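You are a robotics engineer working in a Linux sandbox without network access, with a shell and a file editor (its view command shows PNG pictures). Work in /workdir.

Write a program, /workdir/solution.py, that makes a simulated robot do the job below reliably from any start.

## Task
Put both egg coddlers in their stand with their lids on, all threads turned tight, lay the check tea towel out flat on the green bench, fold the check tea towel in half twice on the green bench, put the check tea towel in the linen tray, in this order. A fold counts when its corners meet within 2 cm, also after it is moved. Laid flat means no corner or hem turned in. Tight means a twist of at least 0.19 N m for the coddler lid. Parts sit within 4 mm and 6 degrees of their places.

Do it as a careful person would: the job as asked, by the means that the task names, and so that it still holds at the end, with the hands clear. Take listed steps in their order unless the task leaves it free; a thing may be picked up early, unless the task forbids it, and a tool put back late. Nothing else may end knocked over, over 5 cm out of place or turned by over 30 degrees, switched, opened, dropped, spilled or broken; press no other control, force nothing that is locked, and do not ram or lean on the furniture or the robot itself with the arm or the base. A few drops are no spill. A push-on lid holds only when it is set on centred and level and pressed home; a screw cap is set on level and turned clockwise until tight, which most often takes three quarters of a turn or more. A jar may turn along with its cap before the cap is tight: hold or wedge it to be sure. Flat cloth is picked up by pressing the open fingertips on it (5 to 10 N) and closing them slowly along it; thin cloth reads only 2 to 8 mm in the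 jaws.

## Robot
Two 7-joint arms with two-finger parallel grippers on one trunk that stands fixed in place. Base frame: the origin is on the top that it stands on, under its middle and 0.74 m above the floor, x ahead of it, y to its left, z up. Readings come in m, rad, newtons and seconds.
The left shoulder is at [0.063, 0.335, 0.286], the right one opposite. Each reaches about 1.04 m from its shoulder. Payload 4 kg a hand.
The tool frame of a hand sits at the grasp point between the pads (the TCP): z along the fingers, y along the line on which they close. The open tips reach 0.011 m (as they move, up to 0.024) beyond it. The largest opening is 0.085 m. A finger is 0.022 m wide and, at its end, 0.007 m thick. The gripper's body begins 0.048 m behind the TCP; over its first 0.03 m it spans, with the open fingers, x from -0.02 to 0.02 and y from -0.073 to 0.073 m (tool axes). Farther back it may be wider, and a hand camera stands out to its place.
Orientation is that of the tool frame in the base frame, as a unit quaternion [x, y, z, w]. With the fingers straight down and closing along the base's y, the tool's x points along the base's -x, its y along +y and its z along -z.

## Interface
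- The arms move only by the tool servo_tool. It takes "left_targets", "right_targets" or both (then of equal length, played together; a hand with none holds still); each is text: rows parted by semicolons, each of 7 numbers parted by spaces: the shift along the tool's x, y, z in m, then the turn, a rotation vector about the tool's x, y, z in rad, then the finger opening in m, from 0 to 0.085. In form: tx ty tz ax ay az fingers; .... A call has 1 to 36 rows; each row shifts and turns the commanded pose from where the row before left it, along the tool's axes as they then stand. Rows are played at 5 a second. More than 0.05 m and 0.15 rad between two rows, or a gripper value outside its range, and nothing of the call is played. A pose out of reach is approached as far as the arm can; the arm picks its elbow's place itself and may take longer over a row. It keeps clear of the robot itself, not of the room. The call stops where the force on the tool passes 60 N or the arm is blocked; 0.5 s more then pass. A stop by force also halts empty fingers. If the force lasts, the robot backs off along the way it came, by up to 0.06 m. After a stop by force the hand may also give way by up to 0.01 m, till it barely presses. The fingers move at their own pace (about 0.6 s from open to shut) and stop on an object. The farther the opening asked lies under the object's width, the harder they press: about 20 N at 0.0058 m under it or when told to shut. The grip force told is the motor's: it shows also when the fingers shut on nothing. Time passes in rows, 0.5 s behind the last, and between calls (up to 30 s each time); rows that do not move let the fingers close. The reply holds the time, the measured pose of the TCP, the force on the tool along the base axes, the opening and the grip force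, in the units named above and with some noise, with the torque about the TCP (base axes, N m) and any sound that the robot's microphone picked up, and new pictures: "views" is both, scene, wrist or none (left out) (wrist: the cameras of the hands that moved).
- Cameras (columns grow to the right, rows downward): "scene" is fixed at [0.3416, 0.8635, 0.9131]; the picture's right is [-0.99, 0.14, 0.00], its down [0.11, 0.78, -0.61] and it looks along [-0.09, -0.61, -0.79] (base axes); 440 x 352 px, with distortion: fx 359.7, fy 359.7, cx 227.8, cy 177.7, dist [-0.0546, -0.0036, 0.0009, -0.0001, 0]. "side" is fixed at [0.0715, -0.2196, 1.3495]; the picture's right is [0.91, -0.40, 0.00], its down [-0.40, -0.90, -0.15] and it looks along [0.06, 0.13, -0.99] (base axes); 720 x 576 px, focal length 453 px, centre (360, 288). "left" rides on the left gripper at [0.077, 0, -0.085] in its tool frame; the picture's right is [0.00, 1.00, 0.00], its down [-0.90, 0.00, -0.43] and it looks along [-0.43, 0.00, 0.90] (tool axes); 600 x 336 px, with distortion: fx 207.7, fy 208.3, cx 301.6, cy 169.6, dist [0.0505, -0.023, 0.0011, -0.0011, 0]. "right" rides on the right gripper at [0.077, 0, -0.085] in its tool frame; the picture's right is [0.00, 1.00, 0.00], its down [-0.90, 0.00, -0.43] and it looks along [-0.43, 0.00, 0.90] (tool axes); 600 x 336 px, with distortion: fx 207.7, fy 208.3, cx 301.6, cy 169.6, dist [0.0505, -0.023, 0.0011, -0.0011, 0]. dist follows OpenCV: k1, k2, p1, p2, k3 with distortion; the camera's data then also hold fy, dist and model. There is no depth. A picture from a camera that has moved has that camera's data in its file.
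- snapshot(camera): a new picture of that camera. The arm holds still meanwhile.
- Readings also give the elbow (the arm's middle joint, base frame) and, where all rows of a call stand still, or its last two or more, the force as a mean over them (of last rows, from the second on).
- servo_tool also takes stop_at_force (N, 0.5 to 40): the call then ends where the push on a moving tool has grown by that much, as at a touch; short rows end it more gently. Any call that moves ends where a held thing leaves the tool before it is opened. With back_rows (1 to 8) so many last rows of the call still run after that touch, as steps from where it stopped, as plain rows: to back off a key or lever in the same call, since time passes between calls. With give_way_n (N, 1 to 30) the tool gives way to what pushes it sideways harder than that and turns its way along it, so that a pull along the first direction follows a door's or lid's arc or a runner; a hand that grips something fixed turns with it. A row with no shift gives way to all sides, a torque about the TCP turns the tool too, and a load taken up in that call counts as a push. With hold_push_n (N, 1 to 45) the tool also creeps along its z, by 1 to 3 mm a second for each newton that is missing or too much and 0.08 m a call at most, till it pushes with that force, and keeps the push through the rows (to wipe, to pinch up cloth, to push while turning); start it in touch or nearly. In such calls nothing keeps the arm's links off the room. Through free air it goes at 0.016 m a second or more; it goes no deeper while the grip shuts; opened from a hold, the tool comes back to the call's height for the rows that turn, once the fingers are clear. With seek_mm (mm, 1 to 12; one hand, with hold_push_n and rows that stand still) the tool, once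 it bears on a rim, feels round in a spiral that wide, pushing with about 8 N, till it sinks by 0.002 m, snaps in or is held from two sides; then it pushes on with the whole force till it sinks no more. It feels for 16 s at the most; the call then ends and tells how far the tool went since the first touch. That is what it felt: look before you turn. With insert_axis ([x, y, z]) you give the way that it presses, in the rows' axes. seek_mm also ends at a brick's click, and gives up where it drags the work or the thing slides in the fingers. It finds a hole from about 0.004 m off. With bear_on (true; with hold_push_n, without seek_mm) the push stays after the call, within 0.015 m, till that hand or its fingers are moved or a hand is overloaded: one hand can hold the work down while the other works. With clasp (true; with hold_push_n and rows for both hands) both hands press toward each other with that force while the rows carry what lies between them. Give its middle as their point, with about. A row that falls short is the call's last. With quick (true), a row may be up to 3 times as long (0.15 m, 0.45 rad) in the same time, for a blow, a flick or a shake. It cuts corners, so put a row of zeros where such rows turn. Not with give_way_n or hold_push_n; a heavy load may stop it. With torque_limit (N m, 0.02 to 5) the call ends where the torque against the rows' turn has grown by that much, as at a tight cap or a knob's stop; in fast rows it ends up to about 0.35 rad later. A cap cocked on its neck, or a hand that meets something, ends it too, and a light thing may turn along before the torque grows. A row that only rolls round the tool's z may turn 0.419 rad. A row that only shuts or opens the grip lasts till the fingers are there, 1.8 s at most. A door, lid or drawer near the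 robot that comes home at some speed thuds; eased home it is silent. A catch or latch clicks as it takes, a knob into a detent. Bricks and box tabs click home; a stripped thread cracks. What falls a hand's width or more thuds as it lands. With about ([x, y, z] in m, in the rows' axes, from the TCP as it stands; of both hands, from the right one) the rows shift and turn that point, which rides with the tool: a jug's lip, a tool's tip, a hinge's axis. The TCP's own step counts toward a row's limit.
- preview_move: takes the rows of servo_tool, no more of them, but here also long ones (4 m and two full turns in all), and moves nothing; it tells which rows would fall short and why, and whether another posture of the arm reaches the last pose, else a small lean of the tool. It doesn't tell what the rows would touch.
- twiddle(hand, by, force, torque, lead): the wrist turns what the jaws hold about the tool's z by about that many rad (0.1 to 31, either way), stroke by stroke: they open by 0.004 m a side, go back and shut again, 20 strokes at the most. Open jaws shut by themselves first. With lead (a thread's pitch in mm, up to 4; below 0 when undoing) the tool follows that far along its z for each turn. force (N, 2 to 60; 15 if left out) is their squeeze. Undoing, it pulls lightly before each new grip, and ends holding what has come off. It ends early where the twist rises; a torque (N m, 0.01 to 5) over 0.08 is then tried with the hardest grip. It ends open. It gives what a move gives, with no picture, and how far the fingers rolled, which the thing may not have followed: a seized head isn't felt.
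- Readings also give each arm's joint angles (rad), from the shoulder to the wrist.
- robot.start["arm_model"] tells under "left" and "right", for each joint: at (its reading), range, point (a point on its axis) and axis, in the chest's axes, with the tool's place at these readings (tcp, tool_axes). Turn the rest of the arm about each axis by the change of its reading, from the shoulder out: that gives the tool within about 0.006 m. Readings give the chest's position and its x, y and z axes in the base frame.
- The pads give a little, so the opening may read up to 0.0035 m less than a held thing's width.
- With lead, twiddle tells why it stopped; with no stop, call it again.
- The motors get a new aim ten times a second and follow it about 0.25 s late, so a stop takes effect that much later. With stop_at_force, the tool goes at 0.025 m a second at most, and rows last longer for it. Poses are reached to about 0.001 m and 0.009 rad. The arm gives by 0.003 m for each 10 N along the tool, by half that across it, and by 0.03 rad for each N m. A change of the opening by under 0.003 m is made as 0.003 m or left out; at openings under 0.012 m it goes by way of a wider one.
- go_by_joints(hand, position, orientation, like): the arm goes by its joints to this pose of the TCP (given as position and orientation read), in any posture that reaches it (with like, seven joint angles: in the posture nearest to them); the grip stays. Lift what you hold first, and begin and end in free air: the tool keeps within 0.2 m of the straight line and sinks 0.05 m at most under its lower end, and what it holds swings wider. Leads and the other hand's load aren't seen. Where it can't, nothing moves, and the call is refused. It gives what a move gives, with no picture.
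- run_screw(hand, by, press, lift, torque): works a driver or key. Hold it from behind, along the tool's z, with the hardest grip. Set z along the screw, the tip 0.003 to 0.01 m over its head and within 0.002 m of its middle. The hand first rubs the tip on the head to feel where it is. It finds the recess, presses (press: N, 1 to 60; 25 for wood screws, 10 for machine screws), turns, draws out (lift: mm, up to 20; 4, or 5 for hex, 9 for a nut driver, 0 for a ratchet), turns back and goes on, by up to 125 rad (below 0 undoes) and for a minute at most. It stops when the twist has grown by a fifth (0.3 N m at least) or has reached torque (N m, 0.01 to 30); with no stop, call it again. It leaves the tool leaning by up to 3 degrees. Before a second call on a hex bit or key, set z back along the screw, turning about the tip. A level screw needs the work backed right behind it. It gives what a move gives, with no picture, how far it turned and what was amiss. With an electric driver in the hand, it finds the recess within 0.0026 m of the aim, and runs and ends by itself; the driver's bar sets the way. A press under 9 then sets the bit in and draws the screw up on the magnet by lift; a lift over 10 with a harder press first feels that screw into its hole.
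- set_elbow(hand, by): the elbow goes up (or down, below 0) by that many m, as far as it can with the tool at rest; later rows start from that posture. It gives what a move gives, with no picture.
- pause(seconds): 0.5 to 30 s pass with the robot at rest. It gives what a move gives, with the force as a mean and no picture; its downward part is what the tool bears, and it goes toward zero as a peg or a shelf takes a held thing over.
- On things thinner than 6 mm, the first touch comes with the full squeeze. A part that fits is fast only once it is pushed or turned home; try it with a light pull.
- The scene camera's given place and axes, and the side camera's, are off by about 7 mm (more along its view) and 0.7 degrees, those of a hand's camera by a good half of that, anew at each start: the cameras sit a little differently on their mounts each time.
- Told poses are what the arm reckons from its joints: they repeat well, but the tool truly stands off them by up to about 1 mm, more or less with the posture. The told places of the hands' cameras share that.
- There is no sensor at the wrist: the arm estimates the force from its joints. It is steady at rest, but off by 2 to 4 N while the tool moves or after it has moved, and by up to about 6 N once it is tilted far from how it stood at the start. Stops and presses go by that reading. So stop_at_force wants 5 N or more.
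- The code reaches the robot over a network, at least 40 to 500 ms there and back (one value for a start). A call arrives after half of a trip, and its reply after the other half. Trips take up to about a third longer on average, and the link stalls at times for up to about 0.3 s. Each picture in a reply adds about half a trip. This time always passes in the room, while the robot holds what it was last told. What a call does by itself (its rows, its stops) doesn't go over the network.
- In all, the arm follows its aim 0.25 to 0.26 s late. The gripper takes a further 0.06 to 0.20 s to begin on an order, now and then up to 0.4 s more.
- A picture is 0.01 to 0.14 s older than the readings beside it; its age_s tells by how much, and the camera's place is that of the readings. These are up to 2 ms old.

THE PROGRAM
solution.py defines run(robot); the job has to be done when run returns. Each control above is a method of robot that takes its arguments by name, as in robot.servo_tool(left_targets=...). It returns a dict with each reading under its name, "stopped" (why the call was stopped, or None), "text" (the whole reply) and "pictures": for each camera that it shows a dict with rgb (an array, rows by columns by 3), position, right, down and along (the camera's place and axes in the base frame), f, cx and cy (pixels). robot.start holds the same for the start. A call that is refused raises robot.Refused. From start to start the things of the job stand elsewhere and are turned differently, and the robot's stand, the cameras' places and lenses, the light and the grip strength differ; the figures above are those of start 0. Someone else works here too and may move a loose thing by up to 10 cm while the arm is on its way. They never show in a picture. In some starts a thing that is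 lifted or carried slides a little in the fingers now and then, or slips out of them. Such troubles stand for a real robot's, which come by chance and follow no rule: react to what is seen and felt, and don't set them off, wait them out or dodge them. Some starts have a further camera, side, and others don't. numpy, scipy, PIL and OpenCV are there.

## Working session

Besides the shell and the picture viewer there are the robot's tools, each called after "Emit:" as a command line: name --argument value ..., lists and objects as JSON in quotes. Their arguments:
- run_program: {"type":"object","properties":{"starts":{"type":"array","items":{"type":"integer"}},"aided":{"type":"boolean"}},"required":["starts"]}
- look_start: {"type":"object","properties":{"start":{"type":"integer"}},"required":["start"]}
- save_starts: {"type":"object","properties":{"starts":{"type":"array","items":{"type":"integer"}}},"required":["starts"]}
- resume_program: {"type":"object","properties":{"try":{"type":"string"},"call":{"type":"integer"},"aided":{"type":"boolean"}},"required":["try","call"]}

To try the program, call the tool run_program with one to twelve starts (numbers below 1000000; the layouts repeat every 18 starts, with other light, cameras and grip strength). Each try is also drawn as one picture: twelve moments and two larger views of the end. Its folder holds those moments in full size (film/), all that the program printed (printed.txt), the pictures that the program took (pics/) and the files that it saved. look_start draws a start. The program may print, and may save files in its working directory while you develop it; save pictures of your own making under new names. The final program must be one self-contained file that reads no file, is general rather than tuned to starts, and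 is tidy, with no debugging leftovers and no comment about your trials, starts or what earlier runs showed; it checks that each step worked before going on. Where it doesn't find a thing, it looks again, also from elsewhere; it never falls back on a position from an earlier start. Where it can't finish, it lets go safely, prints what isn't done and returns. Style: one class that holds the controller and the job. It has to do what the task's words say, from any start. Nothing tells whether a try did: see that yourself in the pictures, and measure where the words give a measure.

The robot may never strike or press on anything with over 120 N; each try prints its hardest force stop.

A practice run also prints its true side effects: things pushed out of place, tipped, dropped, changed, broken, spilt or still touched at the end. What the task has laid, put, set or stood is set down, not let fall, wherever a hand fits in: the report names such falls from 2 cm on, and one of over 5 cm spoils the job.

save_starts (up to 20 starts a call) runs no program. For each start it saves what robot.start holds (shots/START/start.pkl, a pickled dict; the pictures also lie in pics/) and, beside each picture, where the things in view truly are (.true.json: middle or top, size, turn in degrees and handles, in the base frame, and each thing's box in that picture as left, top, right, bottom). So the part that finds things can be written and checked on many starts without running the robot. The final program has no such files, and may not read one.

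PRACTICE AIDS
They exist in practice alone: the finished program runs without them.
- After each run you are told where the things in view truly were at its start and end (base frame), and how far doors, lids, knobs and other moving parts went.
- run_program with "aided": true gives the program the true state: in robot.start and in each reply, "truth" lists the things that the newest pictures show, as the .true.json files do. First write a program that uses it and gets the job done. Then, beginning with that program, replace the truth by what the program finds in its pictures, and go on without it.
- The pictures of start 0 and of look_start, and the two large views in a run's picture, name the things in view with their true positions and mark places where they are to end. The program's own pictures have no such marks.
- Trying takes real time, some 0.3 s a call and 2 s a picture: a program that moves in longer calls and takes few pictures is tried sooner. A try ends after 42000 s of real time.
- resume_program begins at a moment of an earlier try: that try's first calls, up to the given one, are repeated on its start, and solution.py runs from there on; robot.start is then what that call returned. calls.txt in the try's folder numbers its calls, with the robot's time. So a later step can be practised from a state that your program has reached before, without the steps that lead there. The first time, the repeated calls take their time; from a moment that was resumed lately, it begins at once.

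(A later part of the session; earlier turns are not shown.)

```bash
cd /workdir; cat src/45_cloth.py
```

```text
    # ------------------------------------------------------------------ handling cloth with two hands

    def together(self, ways, step=0.03, **options):
        """Move the hands through their poses in step with each other, starting and ending gently."""
        for _ in range(4):
            rows = self.paced(ways, step, ease=True)
            stopped = self.play(rows, **options)
            away = sum(norm(path[:, :3] - self.pose(hand)[:3]) for hand, path in rows.items())
            if away[-1] < 0.016 or stopped and options and "held thing" not in stopped:
                return
            self.note("short")
            if stopped and "held thing" not in stopped:
                break
            self.lift_elbows()
            ways = {hand: path[np.argmin(away):] for hand, path in rows.items()}
        raise RuntimeError("the hands were held up")

    def lift_elbows(self, slump=0.005):
        for hand in HANDS:
            self.lift_elbow(hand, slump)

    def shared_room(self, paths, gap, skip=(), angles=None):
        """The least room for each pair of paths that the hands follow at the same time."""
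        angles = angles or dict.fromkeys(HANDS)
        courses = {hand: self.follow(hand, paths[hand], angles[hand])[0] for hand in HANDS}
        return np.min([self.slack(hand, paths[hand], gap, skip, angles[hand], courses[other])
                       for hand, other in (HANDS, HANDS[::-1])], axis=0)

    def leeway(self, paths, gap, skip=()):
        """The least room on two paths that the hands follow together, starting with their elbows up."""
        angles = {hand: self.elbow_up(hand, path[0])[None] for hand, path in paths.items()}
        return self.shared_room({hand: path[None] for hand, path in paths.items()}, gap, skip, angles)[0]

    def fly_both(self, goals, grip):
        """Take both empty hands through the air to their goals at once. False if no free way is found."""
        for count, over in ((1, 0.14), (40, 0.14), (40, 0.09)):
            paths = {hand: self.routes(hand, self.pose(hand), np.tile(goals[hand], (count, 1)), over, True)
                     for hand in HANDS}
            room = self.shared_room(paths, grip)
            best = np.argmax(np.minimum(room, 0.008))
            if room[best] > 0:
                self.play(self.paced({hand: paths[hand][best] for hand in HANDS}), dict.fromkeys(HANDS, grip))
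                return all(norm(self.pose(hand)[:3] - goals[hand][:3]) < 0.012 for hand in HANDS)
        return False

    def travel_both(self, goals, grip):
        """Bring both hands to their goals, if need be by way of a fresh posture."""
        if all(norm(self.pose(hand)[:3] - goals[hand][:3]) < 0.003 for hand in HANDS) and self.grip["left"] == grip:
            return
        self.lift_elbows(0.05)
        if not self.fly_both(goals, grip):
            aside = {hand: self.rest(hand) for hand in HANDS}
            for hand in HANDS:
                aside[hand][3] = np.clip(self.twist(hand, self.pose(hand)), -2, 2)
            if not self.fly_both(aside, grip):
                ups = {hand: at_height(self.pose(hand), max(self.pose(hand)[2], 0.2)) for hand in HANDS}
                self.play(self.paced(ups))
            for hand in HANDS:
                ready = self.rest(hand)
                ready[3] = np.clip(self.twist(hand, goals[hand]), -2.4, 2.4)
                self.unwind(hand, ready)
            if not self.fly_both(goals, grip):
                raise RuntimeError("the hands find no free way")

    def lean(self, hand, tips, partner):
        """Poses that put the fingertips at these, leaning no further than it takes to give the wrist room."""
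        leans = grid(-0.7, 0.71, -0.7, 0.71, 0.05).reshape(-1, 2)
        poses = np.repeat(tips[:, None], len(leans), 1)
        poses[..., 4:] += leans
        along = tool_axes(poses)[..., 2]
        poses[..., :3] -= TIP * along
        poses[..., 2] += abs(np.sin(poses[..., 4:])) @ (0.011, 0.007)
        wrists = poses[..., :3] - TO_WRIST * along
        out = norm(wrists[..., :2] - self.base[hand])
        lacks = (0.26 - out, np.hypot(out, wrists[..., 2] - SHOULDER) - 0.69, 0.17 - norm(wrists[..., :2]),
                 (0.17 - norm(wrists[..., :2] - partner[:, None])) / 2)
        strains = np.maximum(lacks, 0).sum(0) + norm(leans * (0.08, 0.1)) + 10 * abs(leans[:, 1]) * (tips[:, 2:3] == 0)
        picks = [np.argmin(strains[0])]
        for strain in strains[1:]:
            picks.append(np.argmin(strain + 0.15 * norm(leans - leans[picks[-1]]) ** 2))
        return poses[np.arange(len(poses)), picks]

    def share_of(self, hand, stations, swivel, slant=0.0):
        """A hand's path, four poses from station to station, while it is turned by swivel against the pair.

        A station is (x, y, z, turn, apart) of the middle between the fingertips; at turn 0 the hands are abreast.
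        """
        stations = np.column_stack([stations, *np.broadcast_arrays(swivel, slant, stations[:, 0])[:2]])
        states, side = np.vstack([stations[0], *blend(stations[:-1], stations[1:], 4)]), np.sign(self.base[hand][1])
        aside = side * states[:, 4:5] / 2 * leftward(heading(states[:, 3]))
        tips = stance(states[:, :2] + aside, states[:, 2], states[:, 3] + states[:, 5])
        tips[:, 5] = -side * states[:, 6]
        return self.lean(hand, tips, states[:, :2] - aside)

    @staticmethod
    def station(places, z=0.0):
        """The station of fingertips at these two places (left, right)."""
        line = places[0] - places[1]
        return np.r_[places.mean(0), z, wrap(bearing(line) - np.pi / 2), norm(line)]

    def plan_pair(self, places, closings, stations, skip=(), rise=(0, 0, 0.06)):
        """Paths that lift two pinches (left, right) to the first station, such that the others can follow."""
        first = self.station(places)
        lift = np.array([first, first + np.r_[rise, 0, 0], stations[0]])
        ups, downs = {}, {}
        for hand, closing, flips in zip(HANDS, closings, ([0, 0, 1, 1], [0, 1, 0, 1])):
            swivels = bearing(closing) - first[3] + np.array([0.5, -0.5]) * np.pi
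            squared = swivels - wrap(4 * swivels) / 4
            ups[hand] = np.array([self.share_of(hand, lift, (a, a, b)) for a, b in zip(swivels, squared)])[flips]
            downs[hand] = np.array([self.share_of(hand, stations, b) for b in squared])[flips]
        room, twist = np.inf, 0
        for paths in (ups, downs):
            angles = {hand: np.array([self.elbow_up(hand, path[0]) for path in paths[hand]]) for hand in HANDS}
            room = np.minimum(room, self.shared_room(paths, 0.02, skip, angles))
            twist += sum(abs(self.twist(hand, paths[hand])).max(1) for hand in HANDS)
        best = np.argmax(np.minimum(room, 0.012) - 0.0005 * twist * (room > 0.004))
        self.note("room %s twist %s" % (room, twist))
        return {hand: ups[hand][best] for hand in HANDS} if room[best] > 0 else None

    def pinching(self):
        return all(self.gap(hand) > 0.0012 for hand in HANDS)

    def apart(self):
        """The distance between the fingertips of the two hands."""
        left, right = (self.pose(hand)[:3] + TIP * tool_axes(self.pose(hand))[:, 2] for hand in HANDS)
        return norm(left - right)

    def hover(self, paths, gap):
        """Bring the hands above the starts of their paths, with the elbows up."""
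        self.travel_both({hand: raised(path[0], 0.06) for hand, path in paths.items()}, gap)
        self.lift_elbows()

    def press_along(self, rows, gaps, push, height=0.0):
        """Set the fingertips down, at this height, and keep them pressed on through the rows."""
        self.together({hand: raised(path[0], np.array([0.04, height + 0.001])) for hand, path in rows.items()}, 0.025)
        self.play({hand: raised(path, self.pose(hand)[2] - path[0, 2]) for hand, path in rows.items()},
                  dict.fromkeys(HANDS, gaps), hold_push_n=push)
        self.note("pressed")

    def pinch(self, paths, width, push=13, inward=np.zeros(2), step=0.0):
        """Take the cloth at the start of the paths.

        Tips that both stand on the cloth gather its top layer, and under a hard push the next one too. To scoop
        up all layers at an edge, one tip waits on the cloth while the other, lower by step, comes inward.
        """
        gaps = np.r_[[width] * 4, np.linspace(width, 0, int(width / 0.0035) + 1), 0, 0]
        rolls = np.minimum(step / (gaps + 0.007), 0.12)
        rows = {}
        for hand, path in paths.items():
            rows[hand] = path[0] - stance(np.outer(gaps / 2 + TIP * rolls, inward))
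            rows[hand][:, 5] = rolls * (leftward(heading(path[0, 3])) @ inward)
        self.press_along(rows, gaps, push, step / 2)

    def nipping(self, pose, clear):
        """Poses and openings in which one finger comes in under a drooping corner, sloping with it, and lifts it.

        It keeps this clear of the bench's edge.
        """
        outs, heights, slopes, gaps = np.array(
            [(0.05, 0.02, 0, NIP), (0.05, -0.01, 0.5, NIP), (0.048, -0.05, 1, NIP), (0.003, -0.05, 1, NIP),
             (0.003, -0.028, 1, NIP), (0.003, -0.012, 0.65, NIP), (0.003, 0, 0, NIP)]
            + [(gap / 15, 0, 0, gap) for gap in (0.04, 0.03, 0.02, 0.01, 0, 0, 0)]).T
        side, tips = np.sign(pose[5]), TIP * tool_axes(pose)[:, 2]
        dip = stance((self.bench["front"] + clear - pose[0] - tips[0], 0), 0, 0.1 * side - pose[3], -0.7)
        path = pose + np.outer(slopes, dip) + stance(np.outer(outs, -side * leftward(heading(pose[3]))), heights)
        axes = tool_axes(path)
        path[:, :3] += tips - tip_reach(gaps)[:, None] * axes[..., 2] - side * gaps[:, None] / 2 * axes[..., 1]
        return path, gaps

    def nip(self, hand, pose):
        """Take a corner that juts over the bench's edge by its faces."""
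        for clear in (0.024, 0.029, 0.035):
            path, gaps = self.nipping(pose, clear)
            self.go(hand, path[0], grip=NIP, step=0.025)
            if self.arrives(hand, path[1:5], step=0.012, stop_at_force=14):
                self.note("under")
                self.move(hand, path[5:7], step=0.008)
                self.play({hand: path[7:]}, {hand: gaps[7:]})
                self.note("nipped")
                return
            self.move(hand, [self.pose(hand) + stance((0.006, 0), -0.015), *path[2::-1]], step=0.02)
        raise RuntimeError("a finger keeps meeting the bench's edge")

    def lift_off(self):
        """Draw the fingers back and up, one hand after the other if the arms lie too close for both at once."""
        backs = {hand: self.pose(hand) - np.r_[0.04 * tool_axes(self.pose(hand))[:, 2], 0, 0, 0] for hand in HANDS}
        self.play(self.paced({hand: raised(back, np.array([0, 0.05])) for hand, back in backs.items()}, 0.02))
        if any(self.pose(hand)[2] < back[2] + 0.045 for hand, back in backs.items()):
            for hand, by in (("right", 0.14), ("left", 0.06), ("right", 0.14)):
                self.move(hand, raised(backs[hand], by))

    def release(self):
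        poses = {hand: np.tile(self.pose(hand), (4, 1)) for hand in HANDS}
        self.play(poses, dict.fromkeys(HANDS, [0.008, 0.016, 0.024, 0.024]))
        self.lift_off()

    def stretch(self):
        """Move the hands apart till the cloth that hangs between them is taut."""
        more = (LONG - 0.032 - self.apart()) / 2
        if more > 0.004:
            self.together({hand: self.pose(hand) + stance((0, side * more)) for hand, side in zip(HANDS, (1, -1))},
                          0.008, stop_at_force=7)

    def hang(self, paths, stretch=False, width=0.035, **grip):
        """Pinch the cloth and lift it along the paths. If a hand loses it, it is put back, and this is False."""
        self.hover(paths, width)
        self.pinch(paths, width, **grip)
        done = 1
        while self.pinching() and done < 9:
            self.together({hand: path[done:done + 4] for hand, path in paths.items()}, 0.03 if done > 1 else 0.02)
            done += 4
        if stretch and self.pinching():
            self.stretch()
        self.misses = 0 if self.pinching() else self.misses + 1
        if self.misses:
            self.together({hand: raised(path[done - 1::-1], 0.004) for hand, path in paths.items()})
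            self.release()
        return not self.misses

    def lay(self, stations):
        """Carry the hanging cloth through the stations and let go of it."""
        self.lift_elbows(0.02)
        self.together({hand: self.share_of(hand, stations, self.pose(hand)[3] - stations[0, 3]) for hand in HANDS})
        self.note("laid")
        self.release()

    def drag(self, places, goals, push=8, slow=1):
        """Slide the cloth over the bench with closed fingertips. False if that is out of reach."""
        stations = np.array([self.station(pair, 0.001) for pair in blend(places, goals, 2 * slow).swapaxes(0, 1)])
        stations = np.vstack([self.station(places, 0.001), stations])
        for swivel in (0, -np.pi / 2, np.pi / 2):
            paths = {hand: self.share_of(hand, stations, side * swivel) for hand, side in zip(HANDS, (1, -1))}
            if self.leeway(paths, 0) > 0:
                pace = np.clip(np.arange(-4, 8 * slow + 2), 0, 8 * slow)
                self.hover(paths, 0)
                self.press_along({hand: path[pace] for hand, path in paths.items()}, np.zeros(len(pace)), push)
                self.lift_off()
                return True
        return False

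    def brush(self, strokes):
        """Sweep closed fingertips, just above flat cloth, over pairs of places on its rim, in their outward ways."""
        plans = {0.0: [], -np.pi / 2: [], np.pi / 2: []}
        for swivel, plan in plans.items():
            for places, ways in strokes:
                for beyond in (0.04, 0.02):
                    stations = np.array([self.station(places + out * ways, z) for out, z in (
                        (-0.1, 0.035), (-0.08, BRUSH), (beyond, BRUSH), (beyond, 0.035))])
                    paths = {hand: self.share_of(hand, stations, side * swivel) for hand, side in zip(HANDS, (1, -1))}
                    if stations[:, 4].min() > 0.1 and self.leeway(paths, 0) > 0:
                        plan.append(paths)
                        break
            if len(plan) == len(strokes):
                break
        self.note("sides: brush %d %s" % (len(strokes), [len(plan) for plan in plans.values()]))
        if plan := max(plans.values(), key=len):
            self.hover(plan[0], 0)
            for paths in plan:
                self.lift_elbows(0.03)
                self.together(paths, 0.025)
                self.note("brushed")

    def fetch(self):
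        """With one hand, pick the towel up by its middle, wherever it lies, and put it in the lane."""
        depth = ndimage.distance_transform_edt(self.towel["cloth"])
        spots = self.towel["origin"] + FINE * self.chance.choice(np.argwhere(depth >= 0.6 * depth.max()), 12)
        hand = HANDS[int(spots[:, 1].mean() < 0)]
        self.park(HANDS[hand == "left"])
        self.travel(hand, stance(spots, 0.11, bearing(spots - self.base[hand]) + np.linspace(0, 1.5, 12)), grip=0.05)
        self.move(hand, at_height(self.pose(hand), 0.015), step=0.01, stop_at_force=6)
        self.roll(hand, 0, np.r_[[0.05] * 4, np.linspace(0.05, 0, 12), 0, 0], hold_push_n=13)
        over = stance((self.bench["front"] - 0.1, self.lane), 0.3)
        over[3] = bearing(over[:2] - self.base[hand])
        self.move(hand, self.routes(hand, self.pose(hand), over, 0.36), step=0.03)
        self.put_cloth_down()

    def put_cloth_down(self):
        """Lower the hands that are shut to the bench, well inside its edge, and open them there."""
        lows = {hand: at_height(self.pose(hand), 0.06) for hand in HANDS if self.grip[hand] == 0}
        if lows:
            back = max(0, max(low[0] for low in lows.values()) - self.bench["front"] + 0.2)
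            for hand, low in lows.items():
                lows[hand] = np.array([at_height(low, max(self.pose(hand)[2], 0.1)), low - stance((back, 0))])
            self.play(self.paced(lows, 0.03))
            for hand in lows:
                self.fingers(hand, 0.03)
                self.move(hand, raised(self.pose(hand), 0.1))
```

```bash
cd /workdir; cat src/50_towel.py
```

```text
    # ------------------------------------------------------------------ the tray

    def view(self, height=0.43):
        """Pictures from both hands above the work, with the towel mapped from them."""
        middle = np.clip(self.lane, -0.06, 0.06)
        x = 0.31 if height > 0.35 else max(0.31, self.bench["front"] - 0.2)
        self.travel_both({hand: stance((x, middle + side * 0.14), height, 0, 0.17)
                          for hand, side in zip(HANDS, (1, -1))}, 0.042)
        pictures = [self.look(hand) for hand in HANDS]
        for picture in pictures:
            self.hide(picture, self.settled)
        self.map_towel(pictures)
        return pictures

    def see_tray(self):
        for height in (0.43, 0.3):
            for tray in sorted(self.search("tray", self.view(height), 2), key=lambda tray: -tray["score"]):
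                if tray["score"] > (0.43 if height > 0.35 else 0.36):
                    self.things = self.settled + [tray]
                    return tray
        raise RuntimeError("the tray cannot be found")

    def plan_slide(self, tray, at, turn):
        """The route to a grip on the tray's wall, and the path on which the hand then slides it."""
        states = np.vstack([np.r_[tray["at"], 0], np.r_[(tray["at"] + at) / 2, turn / 2], np.r_[at, turn]])
        states[1, 0] = max(states[1, 0], min(states[:, 0].max(), 0.29))
        states = np.vstack([states[0], blend(states[:-1], states[1:], 4).reshape(-1, 3)])
        yaws = tray["yaw"] + states[:, 2]
        for tilt in (0, -0.25, 0.25, -0.5, 0.5):
            slides = []
            for quarter in range(4):
                out = heading(yaws + quarter * np.pi / 2)
                wall = states[:, :2] + (TRAY[quarter % 2] - 0.0035) * out
                for flip in (-1, 1):
                    slides.append(stance(wall, 0.015 + 0.011 * abs(np.sin(tilt)), bearing(flip * leftward(out)), tilt))
            slides = np.array(slides)
            slides[..., 3] = np.unwrap(slides[..., 3])
            slides[..., :3] -= TIP * tool_axes(slides)[..., 2]
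            there = self.routes("right", self.pose("right"), slides[:, 0], 0.14)
            slides[..., 3] += there[:, -1, 3:4] - slides[:, :1, 3]
            room = self.slack("right", np.hstack([there, slides]), 0.03, (tray,))
            merit = 0.02 + 0.005 * (np.arange(8) // 2 % 2) - 0.006 * abs(self.twist("right", slides)).max(1)
            best = np.argmax(np.minimum(room, 0.012) + (room > 0.005) * merit)
            if room[best] > 0.002:
                return there[best], slides[best]
        return None

    def slide_tray(self, at, yaw, play=0.012):
        """Slide the tray along the bench by its wall, till it is seen to stand at this place."""
        for _ in range(5):
            tray = self.see_tray()
            turn = wrap(2 * (yaw - tray["yaw"])) / 2
            if norm(tray["at"] - at) < play and abs(turn) < 7 * play:
                return tray
            self.park("left")
            plan = self.planned("right", lambda: self.plan_slide(tray, at, turn))
            if plan is None:
                raise RuntimeError("no grip on the tray is in reach")
            route, slide = plan
            self.go("right", np.vstack([route[:-5], raised(slide[0], 0.035)]), grip=0.03)
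            if not self.move("right", slide[0], step=0.012, stop_at_force=12) and self.fingers("right", 0) > 0.003:
                self.note("tray", "right")
                self.tray_home = self.tray_home or dict(tray)
                self.play(self.paced({"right": slide}, 0.02, ease=True))
            self.fingers("right", 0.022)
            self.move("right", raised(self.pose("right"), 0.07))
        raise RuntimeError("the tray does not go where it should")

    def beside_stand(self, ys, wide, deep, skew=0.0):
        """How far the stand is from a strip that runs from this deep to the front edge, at each of these ys."""
        posts = np.array([cylinder for thing in self.settled for cylinder in self.cylinders(thing)])
        away = posts[:, :2] - np.stack(np.broadcast_arrays(self.bench["front"] - deep, ys), -1)[:, None]
        outside = np.maximum([-away @ heading(skew), abs(away @ leftward(heading(skew))) - wide / 2], 0)
        return (np.hypot(*outside) - posts[:, 2]).min(1)

    def clear_lane(self):
        """Choose the strip along the front edge on which the towel is spread, and part tray and towel."""
        lanes, right = np.arange(-0.25, 0.15, 0.005), self.bench["right"]
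        beside = lanes - LONG / 2 - 0.03 - TRAY[1]
        room = np.minimum(self.beside_stand(lanes, LONG, SHORT + 0.015), (beside - right - 0.03) / 2)
        best = np.argmax(np.minimum(room, 0.02) - 0.05 * abs(lanes))
        self.lane = lanes[best]
        tray = self.see_tray()
        if np.sum(self.inside_tray(tray, self.cloth) > 0.012) > 10:
            self.fetch()
            return
        if self.points(tray)[:, 1].max() > self.lane - LONG / 2 - 0.025:
            y = np.clip(right + 0.09, beside[best] - 0.03, beside[best])
            self.slide_tray(np.array([self.bench["front"] - 0.15, y]), 0, 0.02)
        self.lane_clear = True

    @staticmethod
    def inside_tray(tray, places):
        """How far these places lie inside the tray's outer edge."""
        axes = heading(tray["yaw"] + np.array([0, np.pi / 2]))
        return (TRAY - abs((places - tray["at"]) @ axes.T)).min(-1)

    # ------------------------------------------------------------------ the towel

    def middle(self, wide, deep):
        """The most central y for a strip of this size between the tray and the stand."""
        ys = np.linspace(self.lane - max(LONG - wide, 0) / 2, max(self.lane, 0), 50)
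        return ys[np.argmax(np.minimum(self.beside_stand(ys, wide, deep), 0.02) - 0.05 * abs(ys - ys[-1]))]

    def over_edge(self, length, apart, end, y):
        """Stations that let cloth of this length hang, then draw it in over the bench's front edge."""
        front, high = self.bench["front"], length + 0.025
        return np.array([(x, y, z, 0, apart) for x, z in (
            (front - 0.15, high), (front + 0.045, high - 0.01), (front + 0.06, high / 2), (front + 0.045, 0.073),
            (front - 0.02, 0.048), (end + 0.03, 0.028), (end, 0.02), (end, 0.005))])

    def draw_in(self, apart):
        """Stations that lay the towel out behind an edge that is held this far apart.

        When spreading has stalled, the trailing end is first drawn right over the bench's edge, which opens it.
        """
        front, length = self.bench["front"], (SHORT if apart > SHORT else LONG) - BITE
        wide = max(apart + 0.03, SHORT)
        for end in np.linspace(max(front - 0.02 - length, 0.18), front - SHORT + 0.02, 6):
            y = self.middle(wide, front - end + BITE)
            if y > self.lane - 0.01 and self.beside_stand(np.array([y]), wide, front - end + BITE)[0] > 0.01:
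                break
        stations = self.over_edge(length, apart, end, y)
        if self.stalled() > 1 and apart < SHORT:
            return np.vstack([stations[:6], stations[5] + (0, 0, 0.2, 0, 0), stations])
        return stations

    def lay_away(self, apart):
        """Stations that lay the towel out away from the robot, till the held hem hangs over the front edge."""
        front, end = self.bench["front"], max(self.bench["front"] + 0.035, 0.52)
        return np.array([(x, self.lane, z, 0, apart) for x, z in (
            (max(front - 0.335, 0.18), 0.31), (front - 0.235, 0.26), (front - 0.115, 0.17), (end - 0.065, 0.075),
            (end - 0.005, 0.04), (end, 0.01))])

    def draw_out(self, places, closings, way):
        """Hang the towel from two places, stretch it and lay it that way. False if they are out of reach."""
        paths = self.plan_pair(places, closings, way(norm(places[0] - places[1])))
        if paths and self.hang(paths, stretch=True):
            self.lay(way(self.apart() - 0.003))
        return bool(paths)

    def shake_out(self):
        """Draw out a towel that shows no hem by two places far apart, rather on its free far side."""
        depth = ndimage.distance_transform_edt(self.towel["cloth"]) * FINE
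        ring = self.towel["origin"] + FINE * np.argwhere(abs(depth - min(0.028, depth.max() / 2)) < FINE)
        ring = ring[np.min([norm(ring - base) for base in self.base.values()], 0) > 0.22]
        ways = heading(self.chance.uniform(-1.2, 1.2, (12, 1)) + np.array([1, -1]) * self.chance.uniform(1, np.pi / 2))
        pairs = ring[np.argmax(ways @ ring.T, -1)] if len(ring) else []
        for places in sorted(pairs, key=lambda pair: -norm(pair[0] - pair[1])):
            line = places[0] - places[1]
            if norm(line) > 0.1 and self.draw_out(places, [leftward(unit(line))] * 2, self.draw_in):
                return
        self.fetch()

    def hem_grips(self, hem, corners):
        """Where to pinch a hem near its two ends, and the ways into the cloth there."""
        places, inwards = [], []
        for piece, corner, sense in zip((hem[9::-1], hem[-10:]), corners, (-1, 1)):
            onward = unit(piece[-2] - piece[0])
            inward = sense * leftward(onward)
            place = piece[-3] + (BITE - 0.001) * inward
            beyond = self.extent(place - 0.01 * inward, onward) - 0.018 if corner else 0
            places.append(place + (beyond - self.misses % 3 * (0.006 if corner else 0.02)) * onward)
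            inwards.append(inward)
        return np.array(places), np.array(inwards)

    def stalled(self):
        """How many of the last two draws laid the towel away, which should have left it flat."""
        return sum(kind == "away" for kind, *_ in self.draws[-2:])

    def options(self):
        """Ways to draw the towel out by one of its hems, the most promising first, and rather not those just tried.

        A hem that is drawn in ends up rolled. So a whole long one is laid away, to hang free over the edge.
        """
        options = []
        for hem, corners in self.hems():
            facing, length = self.station(hem[[0, -1]])[3:]
            whole, near = all(corners) and length > LONG - 0.055, abs(facing) < 0.5
            merit = length + 0.02 * sum(corners) - 0.12 * near + self.chance.uniform(0, 0.03 + 0.03 * self.misses)
            if SHORT - 0.06 < length < SHORT + 0.02 and abs(abs(facing) - np.pi / 2) < 0.5:
                merit += 0.07 * self.stalled()
            for kind, bonus, possible in (("away", 0.14, whole and abs(facing) > 1.1), ("in", 0.02, abs(facing) < 2),
                                          ("flipped", 0, abs(facing) > 1.1)):
                repeats = self.stalled() if kind == "away" else sum(
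                    kind == done and abs(wrap(facing - way)) < 0.4 and abs(length - size) < 0.02
                    for done, way, size in self.draws[-8:])
                if possible and length > 0.165:
                    options.append((merit + bonus - 0.1 * repeats, (kind, facing, length), hem, corners))
        return [option[1:] for option in sorted(options, key=lambda option: -option[0])]

    def pull_in(self):
        """Pull a towel that lies flat, but hangs over the front edge, onto the bench. False if it does not."""
        corners = self.outline()
        near, front = corners[[3, 0]], self.bench["front"]
        along = unit(near[0] - near[1])
        if (corners[1:3, 0].max() < front - 0.01 or near[:, 0].max() < front - SHORT - 0.005 or along[1] < 0.96
                or abs(norm(near[0] - near[1]) - LONG) > 0.03):
            return False
        for inset in (0.03, 0.05, 0.08):
            places = near + np.outer((-inset, inset), along) - 0.03 * leftward(along)
            goals = (front - SHORT + 0.007, self.lane) + np.outer((1, -1), (0, LONG / 2 - inset + 0.002))
            if self.drag(places, goals, 11):
                return True
        return False

    def smooth(self):
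        """Brush out the corners of a towel that lies nearly flat, and any hems that may be turned. False if it isn't."""
        corners = self.outline()
        near, far = corners[[3, 0]], corners[[2, 1]]
        wide, deep = (LONG, SHORT) if norm(near[0] - near[1]) > (LONG + SHORT) / 2 - 0.02 else (SHORT, LONG)
        if not self.measures(wide, deep, 0.06, 0.13 * (deep == LONG)):
            return False
        onward, outward = unit(far - near), unit(near - near[::-1])
        strokes = [(near, unit(outward - onward)), (far, unit(outward + onward))]
        if norm(far - near).min() < deep - 0.008:
            strokes = [(near - 0.27 * wide * outward, -onward), *strokes, (far - 0.27 * wide * outward, onward)]
        if min(norm(near[0] - near[1]), norm(far[0] - far[1])) < wide - 0.008:
            strokes += [(near + share * (far - near), outward) for share in (0.7, 0.3)]
        self.brush([stroke for stroke in strokes if stroke[0][:, 0].max() < self.bench["front"] - 0.004])
        return True

    def spread(self):
        """Do what brings the towel a step nearer to lying flat."""
        self.pulls = self.pulls + 1 if self.pulls < 2 and self.pull_in() else 0
        self.smoothed = not self.pulls and not self.smoothed and self.smooth()
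        if self.pulls or self.smoothed:
            return
        for draw, hem, corners in self.options():
            places, inwards = self.hem_grips(hem, corners)
            order = 1 if draw[0] == "in" else -1
            self.note("sides: ACT hem %d c%d %s %s %s" % (100 * draw[2] + 2, sum(corners), hem[0], hem[-1], draw[0]))
            if self.draw_out(places[::order], inwards[::order], self.lay_away if draw[0] == "away" else self.draw_in):
                self.draws += [draw] * (not self.misses)
                return
        self.shake_out()

    def fold_once(self):
        """Lift the towel by its middle line, and draw it in askew so that one half trails on the other."""
        corners = self.outline()
        ends = (corners[[0, 1]] + corners[[3, 2]]) / 2
        along = unit(ends[1] - ends[0])
        places = ends + np.outer((1, -1), (0.02 + 0.004 * self.misses) * along)
        end = self.bench["front"] + JUT - SHORT / 2 * np.sin(SKEW) - (LONG / 2 - 0.021) * np.cos(SKEW)
        ys = np.linspace(max(-0.045, self.lane - 0.06), self.lane - 0.06, 30)
        y = ys[np.argmax(np.minimum(self.beside_stand(ys, SHORT, self.bench["front"] - end + 0.02, SKEW), 0.05))]
        stations = self.over_edge(LONG / 2, norm(places[1] - places[0]), end, y)
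        stations[:, 1] += (stations[:, 0] - end) * np.tan(SKEW)
        stations[:, 3] = SKEW * np.clip(np.arange(len(stations)) / 2 - 0.5, 0, 1)
        for order in (-1, 1) if ends[0, 1] > -0.02 else (1, -1):
            if paths := self.plan_pair(places[::order], [leftward(along)] * 2, stations):
                if self.hang(paths, push=18):
                    self.lay(stations)
                return
        self.shake_out()

    def bring_to_edge(self, wide, skew, jut, aside=0.0):
        """Slide the folded towel till it lies this askew, with its far right corner this far over the bench's edge."""
        aim, span = self.bench["front"] + jut, np.array([[1], [-1]]) * 0.37 * wide
        for _ in range(4):
            corners = self.outline()
            near = corners[[3, 0]]
            along = unit(unit(corners[1] - corners[0]) - leftward(unit(near[0] - near[1])))
            far = near.mean(0) + LONG / 2 * along
            off = far[0] + wide / 2 * along[1] * (skew > 0) - aim
            self.note("sides: off %.4f skew %.3f" % (off, bearing(along)))
            if abs(off) < 0.007 and abs(bearing(along) - skew) < 0.08 and not aside:
                return corners
            middle = far - (jut + 0.025) * along
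            goal = aim - wide / 2 * np.sin(skew) - (jut + 0.025) * np.cos(skew), middle[1] + aside
            if not self.drag(middle + span * leftward(along), goal + span * leftward(heading(skew)), 20, 3):
                break
            aside = 0.0
            self.view(0.28)
        raise RuntimeError("the folded towel does not go to the bench's edge")

    def turning_over(self, corners, last, splay):
        """Paths on which the hands take the towel's right side over to its left one, like a page.

        The hands end leaning to the left by last, and they lean apart by splay on the way.
        """
        along = unit(corners[1] - corners[0] + corners[2] - corners[3])
        shares = np.array([0, 0.04, 0.2, 0.5, 0.8, 0.97, 1])
        heights = (0, 0.025, 0.065, 0.085, 0.055, 0.025, 0.011)
        tips = {}
        for hand, (start, end), aside, short, turn, rolls in (
                ("left", corners[[0, 3]], 0.021, 0.017, -np.pi, (0, -0.05, 0, 0.1, 0.25, 0.3, 0.3)),
                ("right", corners[[1, 2]], -0.013, 0.033, 0, (SLANT, 0.95, 0.65, 0.25, -last / 3, -last, -last))):
            start = start + aside * along + 0.028 * leftward(along)
            end = end + aside * along - short * leftward(along)
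            way = stance(start + np.outer(shares, end - start), heights, bearing(along) + turn,
                         -splay * np.minimum(3 * shares, 1))
            way[:, 5] = rolls
            tips[hand] = np.vstack([way[0], *blend(way[:-1], way[1:], 2)])
        return {hand: self.lean(hand, tips[hand], tips[other][:, :2]) for hand, other in (HANDS, HANDS[::-1])}

    def plan_turn_over(self, corners):
        plans = [self.turning_over(corners, last, splay) for last in (0.3, 0.15) for splay in (0.05, 0.1, 0.15, 0.2)]
        rooms = [min(self.leeway({hand: path[part] for hand, path in paths.items()}, 0.03, self.find("tray"))
                     for part in (slice(7), slice(6, None))) for paths in plans]
        self.note("sides: plans %s" % np.round(rooms, 3))
        return plans[np.argmax(np.minimum(rooms, 0.012))] if max(rooms) > 0 else None

    def fold_again(self):
        """Take both layers at the jutting corner and at the first fold, and turn the right half over the left."""
        corners = self.bring_to_edge(SHORT, SKEW, JUT)
        paths = self.plan_turn_over(corners)
        if not paths:
            for aside in (-0.02, 0.02, -0.04, 0.04, -0.07):
                if self.plan_turn_over(corners + (0, aside)):
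                    self.bring_to_edge(SHORT, SKEW, JUT, aside)
                    return
            raise RuntimeError("the towel's corners are out of reach")
        self.margin = self.checks()[0]
        self.hover(paths, 0.042)
        self.nip("right", paths["right"][0])
        self.lift_elbows()
        self.pinch({"left": paths["left"]}, 0.042, 13, -leftward(heading(paths["left"][0, 3])), 0.003)
        if self.pinching():
            self.together({hand: path[1:7] for hand, path in paths.items()})
            self.lift_elbows()
            self.together({hand: path[7:] for hand, path in paths.items()})
            self.note("turned over")
        self.release()

    def corners_meet(self):
        """Whether the top half lies smooth and covers the other, by how its pattern lies to the second fold."""
        lines, turn, strength = self.checks()
        over = (self.margin + lines - (SHORT - PITCH) / 2) % PITCH - PITCH / 2
        self.note("sides: meet %.4f %.4f %.2f" % (0.25 * turn, 1.2 * over, strength))
        width = norm(self.outline()[:2] - self.outline()[:1:-1]).mean()
        return strength > 0.27 and np.hypot(0.25 * turn, 1.2 * over) < 0.017 and width < SHORT / 2 + 0.011

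    def plan_stow(self, corners, tray):
        """Paths on which the hands lift the folded towel by its jutting corners and lay it in the tray."""
        y, apart = corners[1:3, 1].mean(), corners[2, 1] - corners[1, 1] - 0.06
        skew, yaw = bearing(corners[1] - corners[0] + corners[2] - corners[3]), wrap(2 * tray["yaw"]) / 2
        stations = [(self.bench["front"] + ahead, y, z, 0, apart) for ahead, z in (
            (0.022, 0), (0.016, 0.05), (-0.03, 0.15), (-0.09, 0.24))]
        stations += [(*(tray["at"] + ahead * heading(yaw)), z, yaw - skew, apart) for ahead, z in (
            (-0.145, 0.24), (-0.125, 0.205), (-0.06, 0.16), (0.025, 0.1), (0.075, 0.05), (0.088, 0.02))]
        paths = {hand: self.share_of(hand, np.array(stations), side * 0.45, [SLANT, 0.95] + [0.6] * 8)
                 for hand, side in zip(HANDS, (-1, 1))}
        return paths if self.leeway(paths, 0.01, (*self.find("tray"), tray)) > 0 else None

    def stow(self):
        """Take the folded towel by its jutting corners, and lay it in the tray."""
        corners = self.bring_to_edge(SHORT / 2, 0, 0.033)
        paths = self.plan_stow(corners, self.see_tray())
        if not paths:
            self.slide_tray(np.array([self.bench["front"] - 0.12, corners[:, 1].min() - TRAY[1] - 0.05]), 0, 0.02)
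            self.lane_clear = False
            return
        self.hover(paths, 0.03)
        self.lane_clear = False
        for hand in HANDS[::-1]:
            self.nip(hand, paths[hand][0])
        if self.pinching():
            self.together({hand: path[1:13] for hand, path in paths.items()})
            self.note("lifted")
            self.together({hand: path[13:] for hand, path in paths.items()})
            self.note("laid")
        self.release()

    def towel_step(self):
        """Look at the towel, and do the next thing that it needs. Returns False if there is nothing left to do.

        folds counts the folds since it lay flat. What does not come out cleanly is spread out anew.
        """
        if self.folds is None:
            if not self.lane_clear:
                self.clear_lane()
                return True
            self.view()
            if len(self.cloth) == 0:
                raise RuntimeError("the towel cannot be found")
            if self.measures(LONG, SHORT, np.interp(len(self.draws), (10, 20), (0.0095, 0.0125))):
                self.folds, self.margin, self.draws, self.pulls = 1, None, [], 0
                self.fold_once()
            else:
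                self.spread()
            return True
        if self.folds == 2 and (depths := self.inside_tray(self.see_tray(), self.cloth)).max() > 0.01:
            self.folds, self.lane_clear = None, False
            return not (depths.min() > -0.005 and self.measures(SHORT / 2 + 0.01, LONG / 2, 0.028, 0.05))
        self.view(0.28)
        if self.measures(SHORT, LONG / 2, 0.012, splay=0.008):
            self.fold_again()
        elif (self.margin is not None and self.measures(SHORT / 2, LONG / 2, 0.02, 0.06)
              and (self.folds == 2 or self.corners_meet())):
            self.folds = 2
            self.stow()
        else:
            self.folds = None
        return True

    def do_towel(self):
        troubles = 0
        for _ in range(70):
            try:
                if not self.towel_step():
                    return
            except TROUBLES as trouble:
                print(f"Trying again: {trouble}.")
                self.put_cloth_down()
                troubles += 1
                if troubles % 3 == 0:
                    self.folds, self.lane_clear = None, False
        raise RuntimeError("the towel keeps going wrong")

    def return_tray(self):
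        if self.tray_home:
            self.slide_tray(self.tray_home["at"], self.tray_home["yaw"])
```

```bash
cd /workdir; cat src/40_seeing.py src/90_run.py; cat dev/y1.py dev/y3.py dev/devbase.py dev/v5.py dev/v6.py
```

```text
    # ------------------------------------------------------------------ seeing the towel

    def map_towel(self, pictures, z=0.002):
        """Map where the towel lies, and how red it is there, by the nearer camera unless that is dazzled."""
        places = grid(0.0, self.bench["front"], -0.7, 0.7, FINE)
        views = np.array([self.from_above(picture, places, z, "pale", "warm") for picture in pictures])
        ranges = [norm(places - picture["position"][:2]) + picture["glare"] for picture in pictures] - views[:, 0]
        seen, pale, warm = np.take_along_axis(views * views[:, :1], ranges.argmin(0)[None, None], 0)[0]
        red = (warm > 0.3) & (pale > 0.6 * warm)
        cloth = ndimage.binary_closing((pale > 0.085) & ((warm < 0.5 * pale + 0.17) | red), iterations=2)
        solid = ndimage.binary_opening(cloth & (self.inside_bench(places) > 0.003), np.ones((7, 7)))
        solid = ndimage.binary_dilation(largest(solid, (pale > 0.12) & (warm > 0.04)), iterations=6, mask=cloth)
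        self.towel = dict(origin=places[0, 0], cloth=np.float32(ndimage.binary_fill_holes(solid)),
                          warm=np.float32(warm), seen=np.float32(seen))
        self.cloth = places[::4, ::4][self.towel["cloth"][::4, ::4] > 0]

    def towel_at(self, layer, places):
        cells = np.moveaxis(places - self.towel["origin"], -1, 0) / FINE
        return ndimage.map_coordinates(self.towel[layer], cells, order=1)

    def extent(self, places, direction, most=0.05):
        """How far the cloth goes on from these places."""
        line = places[..., None, :] + np.arange(0, most, 0.001)[:, None] * direction[..., None, :]
        return 0.001 * np.cumprod(self.towel_at("cloth", line) > 0.5, -1).sum(-1)

    def rim(self):
        """Points 4 mm apart round the towel, with the cloth on their left."""
        contours = cv2.findContours(np.uint8(self.towel["cloth"]), cv2.RETR_EXTERNAL, cv2.CHAIN_APPROX_NONE)[0]
        rim = self.towel["origin"] + FINE * max(contours, key=cv2.contourArea)[:, 0, ::-1]
        rim = ndimage.gaussian_filter1d(rim, 1, axis=0, mode="wrap")
        along = np.cumsum(norm(rim - np.roll(rim, 1, 0)))
        marks = np.arange(0, along[-1], 0.004)
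        return np.stack([np.interp(marks, along, line, period=along[-1]) for line in rim.T], -1)

    def hems(self):
        """Nearly straight pieces of the rim that run along the pattern: their points, and which ends are corners."""
        xx, xy, yy = (ndimage.gaussian_filter(self.towel["warm"], 1.5, order) for order in ((2, 0), (1, 1), (0, 2)))
        inner = ndimage.binary_erosion(self.towel["cloth"], iterations=4)
        self.towel["weave"] = ndimage.gaussian_filter(inner * (xx - yy + 2j * xy) ** 2, 7)
        rim = self.rim()
        count, onward = len(rim), unit(np.roll(rim, -3, 0) - np.roll(rim, 3, 0))
        inward = leftward(onward)
        weave, beyond = np.angle(self.towel_at("weave", rim + 0.012 * inward)), rim - 0.005 * inward
        good = ((abs(wrap(4 * bearing(onward) - weave)) < 0.75) & (self.inside_bench(beyond) > 0.002)
                & (self.towel_at("seen", beyond) > 0.5) & (self.extent(rim + 0.004 * inward, inward) > 0.03))
        steps = np.arange(1, min(count // 2, 125))
        ends = (np.arange(count)[:, None] + steps) % count
        chords = rim[ends] - rim[:, None]
        firm = ndimage.binary_opening(np.tile(good, 3), np.ones(6))[count:-count]
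        poor = 0.004 * np.cumsum(~firm[ends], 1)
        fits = (firm[:, None] & firm[ends] & (0.004 * steps < 1.03 * norm(chords) + 0.012) & (poor < 0.3 * norm(chords))
                & ((unit(chords) * onward[:, None]).sum(-1) > 0.955) & ((unit(chords) * onward[ends]).sum(-1) > 0.955))
        scores, hems = np.where(fits, norm(chords) - 0.5 * poor, 0), []
        while scores.max() > 0.1:
            first, step = np.unravel_index(np.argmax(scores), scores.shape)
            piece = (first + np.arange(step + 2)) % count
            corners = []
            for end, sense in ((piece[0], -1), (piece[-1], 1)):
                side = (end + sense * np.arange(7, 13)) % count
                corners.append(good[side].mean() > 0.6 and sense * (onward[side] @ inward[end]).mean() > 0.9)
            hems.append((rim[piece], corners))
            scores[np.isin(np.arange(count), piece)] = 0
            scores[np.cumsum(np.isin(ends, piece), 1) > 0] = 0
        return hems

    def outline(self):
        """Corners of the four straight sides that fit the towel: near right, far right, far left and near left.

        What juts over the bench's edge is not seen, but follows from the sides.
        """
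        rim, edge = self.rim(), self.bench["front"] - 0.006
        rim = rim[rim[:, 0] < edge]
        turn = wrap(4 * np.radians(cv2.minAreaRect(np.float32(1000 * rim))[2])) / 4
        normals, offsets = [], []
        for outward in heading(turn + np.pi / 2 * np.arange(-2, 2)):
            along, out = rim @ leftward(outward), rim @ outward
            side = (out > out.max() - 0.03) & (along > along.min() + 0.03) & (along < along.max() - 0.03)
            slope, offset = np.polyfit(along[side], out[side], 1) if side.sum() > 5 else (0, out.max())
            normals.append(outward - slope * leftward(outward))
            offsets.append(offset + FINE / 2)
        normals, offsets = np.array(normals), np.array(offsets)
        corners = np.array([np.linalg.solve(normals[[i, i - 3]], offsets[[i, i - 3]]) for i in range(4)])
        if corners[1, 0] > edge > corners[2, 0] + 0.015:
            corners[1] = corners[0] + norm(corners[2] - corners[3]) * unit(corners[1] - corners[0])
        return corners

    def measures(self, wide, deep, play, overhang=0.0, splay=1.0):
        """Whether the towel lies as a clean rectangle of this size along y and x. A fold's ends may be blunt."""
        corners, rim, edge = self.outline(), self.rim(), self.bench["front"] - 0.006
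        sides, rim = np.roll(corners, -1, 0) - corners, rim[rim[:, 0] < edge]
        excess = norm(sides) - (deep, wide, deep, wide) - 0.003
        if corners[1:3, 0].min() > edge - 0.006:
            excess[::2] += np.clip(-excess[::2], 0, overhang)
        if corners[:2, 1].min() < self.bench["right"] + 0.012:
            excess[1::2] += np.clip(-excess[1::2], 0, overhang)
        stray = abs(((rim[:, None] - corners) * leftward(unit(sides))).sum(-1).min(1)).max()
        blunt = norm(rim[:, None] - corners).min(0) * (corners[:, 0] < edge) * ((0.6, 1, 1, 0.6) if self.folds else 1)
        self.note("sides %s stray %.4f" % (excess, max(stray, *blunt)))
        return max(stray, *blunt, *abs(excess)) < play and abs(excess[1] - excess[3]) < splay

    def checks(self):
        """The pattern by the towel's right side: how far in its lines lie, its turn against that side, its strength."""
        near, far = self.outline()[:2]
        spots = grid(0.045, LONG / 2 - 0.02, 0.015, SHORT / 2 - 0.03, FINE).reshape(-1, 2)
        red = self.towel_at("warm", far + spots @ np.array([unit(near - far), leftward(unit(far - near))]))
        turns = np.linspace(-0.15, 0.15, 61)
        axes = np.stack([heading(turns), leftward(heading(turns))], -1)
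        waves = (red - red.mean()) / red.std() @ np.exp(2j * np.pi / PITCH * spots @ axes) / len(red)
        best = np.argmax(abs(waves).sum(1))
        return np.angle(waves[best, 1]) * PITCH / (2 * np.pi), turns[best], abs(waves[best]).min()
    # ------------------------------------------------------------------ the job

    def run(self):
        steps = [(self.get_ready, "looking round"),
                 (self.do_coddlers, "closing the coddlers and standing them in their stand"),
                 (self.do_towel, "spreading and folding the towel and putting it in the tray"),
                 (self.return_tray, "putting the tray back")]
        try:
            while steps:
                steps[0][0]()
                steps.pop(0)
        except TROUBLES as trouble:
            print(f"Stopped, because {trouble}. Not done: {'; '.join(what for _, what in steps)}.")
        for hand in HANDS:
            try:
                self.park(hand)
            except TROUBLES as trouble:
                print(f"The {hand} hand stays where it is: {trouble}.")


def run(robot):
    Job(robot).run()
class Towel(DevJob):
    LIMIT=99
    def know(s):
        K={'egg coddler':'jar','coddler lid':'lid','coddler stand':'stand','dry tray':'tray'}
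        s.things=[dict(kind=K[t['name']],at=np.array((t.get('centre') or t['top'])[:2]),z=0.0,yaw=np.radians(t['yaw']+90)) for t in s.truth if t['name'] in K]
        s.settled=[t for t in s.things if t['kind']!='tray']
    def state(s):
        t=s.true('check tea towel')
        if not t: return ''
        t=t[0]; c=np.array(t['own_corners'])
        return '%s open %s top %s'%(str(np.round(1000*c).astype(int).tolist()).replace(', ',','),t.get('lies_open'),t.get('top_z'))
    def scene(s,tag):
        r=s.call('snapshot',camera='scene'); s.nsc=getattr(s,'nsc',0)+1
        cv2.imwrite('sc%02d_%s.png'%(s.nsc,tag),r['pictures']['scene']['rgb'][:,:,::-1])
    def note(s,tag,hand='left'):
        if not s.towel: return DevJob.note(s,tag,hand)
        if tag[:4] in('room','side'): return log('  ',tag)
        log('[%d] %.0fs'%(s.ncall,s.now['time_s']),tag,*['%s %.4f F%s'%(s.pose(h).round(3),s.gap(h),np.round(s.now[h+'_wrist_force'])) for h in HANDS])
    def view(s,height=0.43):
        p=Job.view(s,height); log('[%d] %.0fs VIEW pics %d'%(s.ncall,s.now['time_s'],s.npic),s.state())
        pickle.dump(dict(bench=s.bench,mount=s.mount,settled=s.settled,lane=s.lane,tray_home=s.tray_home),open('state.pkl','wb')); return p
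    def hems(s):
        h=Job.hems(s); log('   hems',[(int(100*norm(r[0]-r[-1])+2),int(c[0]),int(c[1])) for r,c in h])
        s.rounds=getattr(s,'rounds',0)+1
        if s.rounds>s.LIMIT: raise SystemError('limit')
        return h
    def shake_out(s): log('  ACT shake'); Job.shake_out(s)
    def drag(s,*a): log('  ACT drag'); return Job.drag(s,*a)
    def fold_once(s): log('  ACT fold1'); Job.fold_once(s)
    def fold_again(s): log('  ACT fold2'); Job.fold_again(s)
    def brush(s,*a): log('  ACT brush'); Job.brush(s,*a)
    def fetch(s): log('  ACT fetch'); Job.fetch(s)
    def stow(s): log('  ACT stow'); Job.stow(s)
    def lay(s,p): s.note('hang'); s.scene('hang'); return Job.lay(s,p)
    def unwind(s,h,p): log('   unwind',h); Job.unwind(s,h,p)
    def see_tray(s):
        t=Job.see_tray(s); u=s.true('dry tray'); log('   tray',t['at'],np.degrees(wrap(2*t['yaw'])/2).round(1),s.errors([t]),u and (u[0]['yaw']+180)%180-90); return t
    def clear_lane(s): Job.clear_lane(s); log('lane',s.lane,s.bench)
class Experiment(Towel):
    LIMIT=30
    def fold_again(s):
        s.n2=getattr(s,'n2',0)+1
        if s.n2>4: raise SystemError('limit')
        Towel.fold_again(s)
    def release(s):
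        if s.folds==2: s.scene('rel'); log('   before release',s.state())
        Towel.release(s)
    def nip(s,hand,pose):
        Towel.nip(s,hand,pose); s.look(hand,'nip'); log('   nip pic',s.npic,s.state())
    def main(s):
        s.run(); log('END',s.now['time_s'],s.state())

# ======================= DEV =======================
import builtins, pickle, traceback, re
np.set_printoptions(precision=4, suppress=True, linewidth=200)
_log=open('log.txt','w')
def log(*a): builtins.print(*a,file=_log,flush=True)
_said=[]
def print(*a):
    log('PRINT',*a)
    if a not in _said: builtins.print(*[str(x)[:70] for x in a])
    _said.append(a)
    if _said.count(a)>5: raise SystemError('limit')
class DevJob(Job):
    def __init__(s,robot):
        s.truth=robot.start.get('truth'); s.npic=0; s.ncall=0
        Job.__init__(s,robot)
        s.layout=None
    def call(s,control,**a):
        r=Job.call(s,control,**a); s.ncall+=1
        if r.get('truth'):
            names={t['name'] for t in r['truth']}
            s.truth=r['truth']+[t for t in (s.truth or []) if t['name'] not in names]
        if re.search('short|could not|reach|thud|sound|heard',r.get('text','').split('truth')[0][:1500]): log('  [%d] TEXT'%s.ncall,[l[:200] for l in r['text'].split('\n') if re.search('short|could not|reach|thud|sound|heard',l)][:2])
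        if r.get('stopped'): log('  [%d] stopped:'%s.ncall,r['stopped'][:110])
        return r
    def true(s,name): return [t for t in s.truth or [] if t['name']==name]
    def look(s,hand,tag=''):
        p=Job.look(s,hand); s.npic+=1
        q={k:v for k,v in p.items() if k in('rgb','position','right','down','along','f','fy','cx','cy','dist','hand','gap','angles','gaps')}
        q['truth']=s.truth; q['tag']=tag; q['pose']=s.pose(hand); q['call']=s.ncall
        pickle.dump(q,open('look%03d.pkl'%s.npic,'wb')); return p
    def note(s,tag,hand='left'):
        r=s.now; p=s.pose(hand); extra=''
        if s.truth and s.true('egg coddler'):
            a,b=[min(s.true(n),key=lambda t:norm(np.array(t['centre'][:2])-p[:2])) for n in('egg coddler','coddler lid')]
            extra='jar %s %s lid %s tilt %s rel %d'%(a['centre'],a.get('tilt'),b['centre'],b.get('tilt'),(a['yaw']-b['yaw'])%360)
        log('[%d] %.0fs'%(s.ncall,r['time_s']),tag,p,'gap',r[hand+'_finger_gap'],r[hand+'_grip_force'],'F',r[hand+'_wrist_force'],'Mz',r[hand+'_moment'][2],extra)
    def errors(s,things):
        out=[]
        for t in things:
            n={'jar':'egg coddler','coddler':'egg coddler','lid':'coddler lid','stand':'coddler stand','tray':'dry tray'}[t['kind']]
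            c=[np.array((u.get('centre') or u['top'])[:2]) for u in s.true(n)]
            if c: out.append('%s %s (%.2f)'%(t['kind'],np.round(1000*min((t['at']-x for x in c),key=norm),1),t.get('score',0)))
        return ' '.join(out)
    def locate(s,thing,picture,*a):
        try: Job.locate(s,thing,picture,*a)
        finally: log('  [%d] locate pic %d'%(s.ncall,s.npic),s.errors([dict(thing,score=s.fit(dict(thing),[picture]))]))
    def sort_out(s,pictures):
        Job.sort_out(s,pictures); log('[%d] survey'%s.ncall,s.bench,s.errors(s.things))
    def calibrate(s,pictures):
        r=Job.calibrate(s,pictures); log('calibrated',r,len(pictures),s.mount[pictures[0]['hand']]*1000); return r
    def main(s): pass
def run(robot):
    job=Experiment(robot)
    try: job.main()
    except Exception: log(traceback.format_exc()); builtins.print('FAILED',traceback.format_exc()[-100:])
"""v5.py RUN start:pic ... : small top-down sheet with hems and true corners"""
exec(open('/workdir/dev/v2.py').read().split("if __name__")[0])
tiles=[]
for a in sys.argv[2:]:
    s,n=a.split(':'); n=int(n); d='/workdir/runs/%s_start%s'%(sys.argv[1],s); j=job(d); P=[load(j,d,k) for k in (n-1,n)]
    c=np.array([t for t in P[1]['truth'] if t['name']=='check tea towel'][0]['own_corners']) if P[1]['truth'] else []
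    for p in P: j.hide(p,j.settled)
    j.map_towel(P); m=j.cloth.mean(0); cell=.00135; pl=grid(m[0]-.22,m[0]+.22,m[1]-.25,m[1]+.25,cell)
    V=[j.from_above(p,pl,.003,'rgb') for p in P]; w=np.array([norm(pl-p['position'][:2])-v[0] for p,v in zip(P,V)]).argmin(0)
    im=np.where(w[...,None]==0,V[0][1],V[1][1]).copy(); px=lambda q:tuple(np.int32((q[:2]-pl[0,0])[::-1]/cell).tolist())
    for h,cs in j.hems():
        cv2.polylines(im,[np.int32([px(q) for q in h])],False,(0,0,255),1)
        for q,k in zip(h[[0,-1]],cs): cv2.circle(im,px(q),3,(0,0,255) if k else (255,255,0),1)
    for q in c: cv2.circle(im,px(q),2,(255,0,255),-1)
    im=im[::-1,::-1].copy(); cv2.putText(im,a,(5,14),0,.5,(255,255,255),2); tiles.append(im[:324,:368])
while len(tiles)%4: tiles.append(0*tiles[0])
cv2.imwrite('/workdir/view/a.png',np.vstack([np.hstack(tiles[i:i+4]) for i in range(0,len(tiles),4)])[:,:,::-1])
"""v6.py RUN start:pic:corner ... : raw crops round a corner (0 near right,1 far right,2 far left,3 near left) from both cameras"""
exec(open('/workdir/dev/v2.py').read().split("if __name__")[0])
tiles=[]
for a in sys.argv[2:]:
    s,n,k=a.split(':'); n=int(n); d='/workdir/runs/%s_start%s'%(sys.argv[1],s); j=job(d); P=[load(j,d,i) for i in (n-1,n)]
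    for p in P: j.hide(p,j.settled)
    j.map_towel(P); o=j.outline(); c=o[int(k)]+.03*unit(o.mean(0)-o[int(k)]); pl=grid(c[0]-.055,c[0]+.055,c[1]-.055,c[1]+.055,.0006)[:180,:180]
    im=np.vstack([j.from_above(p,pl,.003,'rgb')[1][::-1,::-1] for p in P]).copy(); cv2.putText(im,a,(3,14),0,.5,(0,0,0),1); tiles.append(im)
while len(tiles)%8: tiles.append(0*tiles[0])
cv2.imwrite('/workdir/view/a.png',np.vstack([np.hstack(tiles[i:i+8]) for i in range(0,len(tiles),8)])[:,:,::-1])
```

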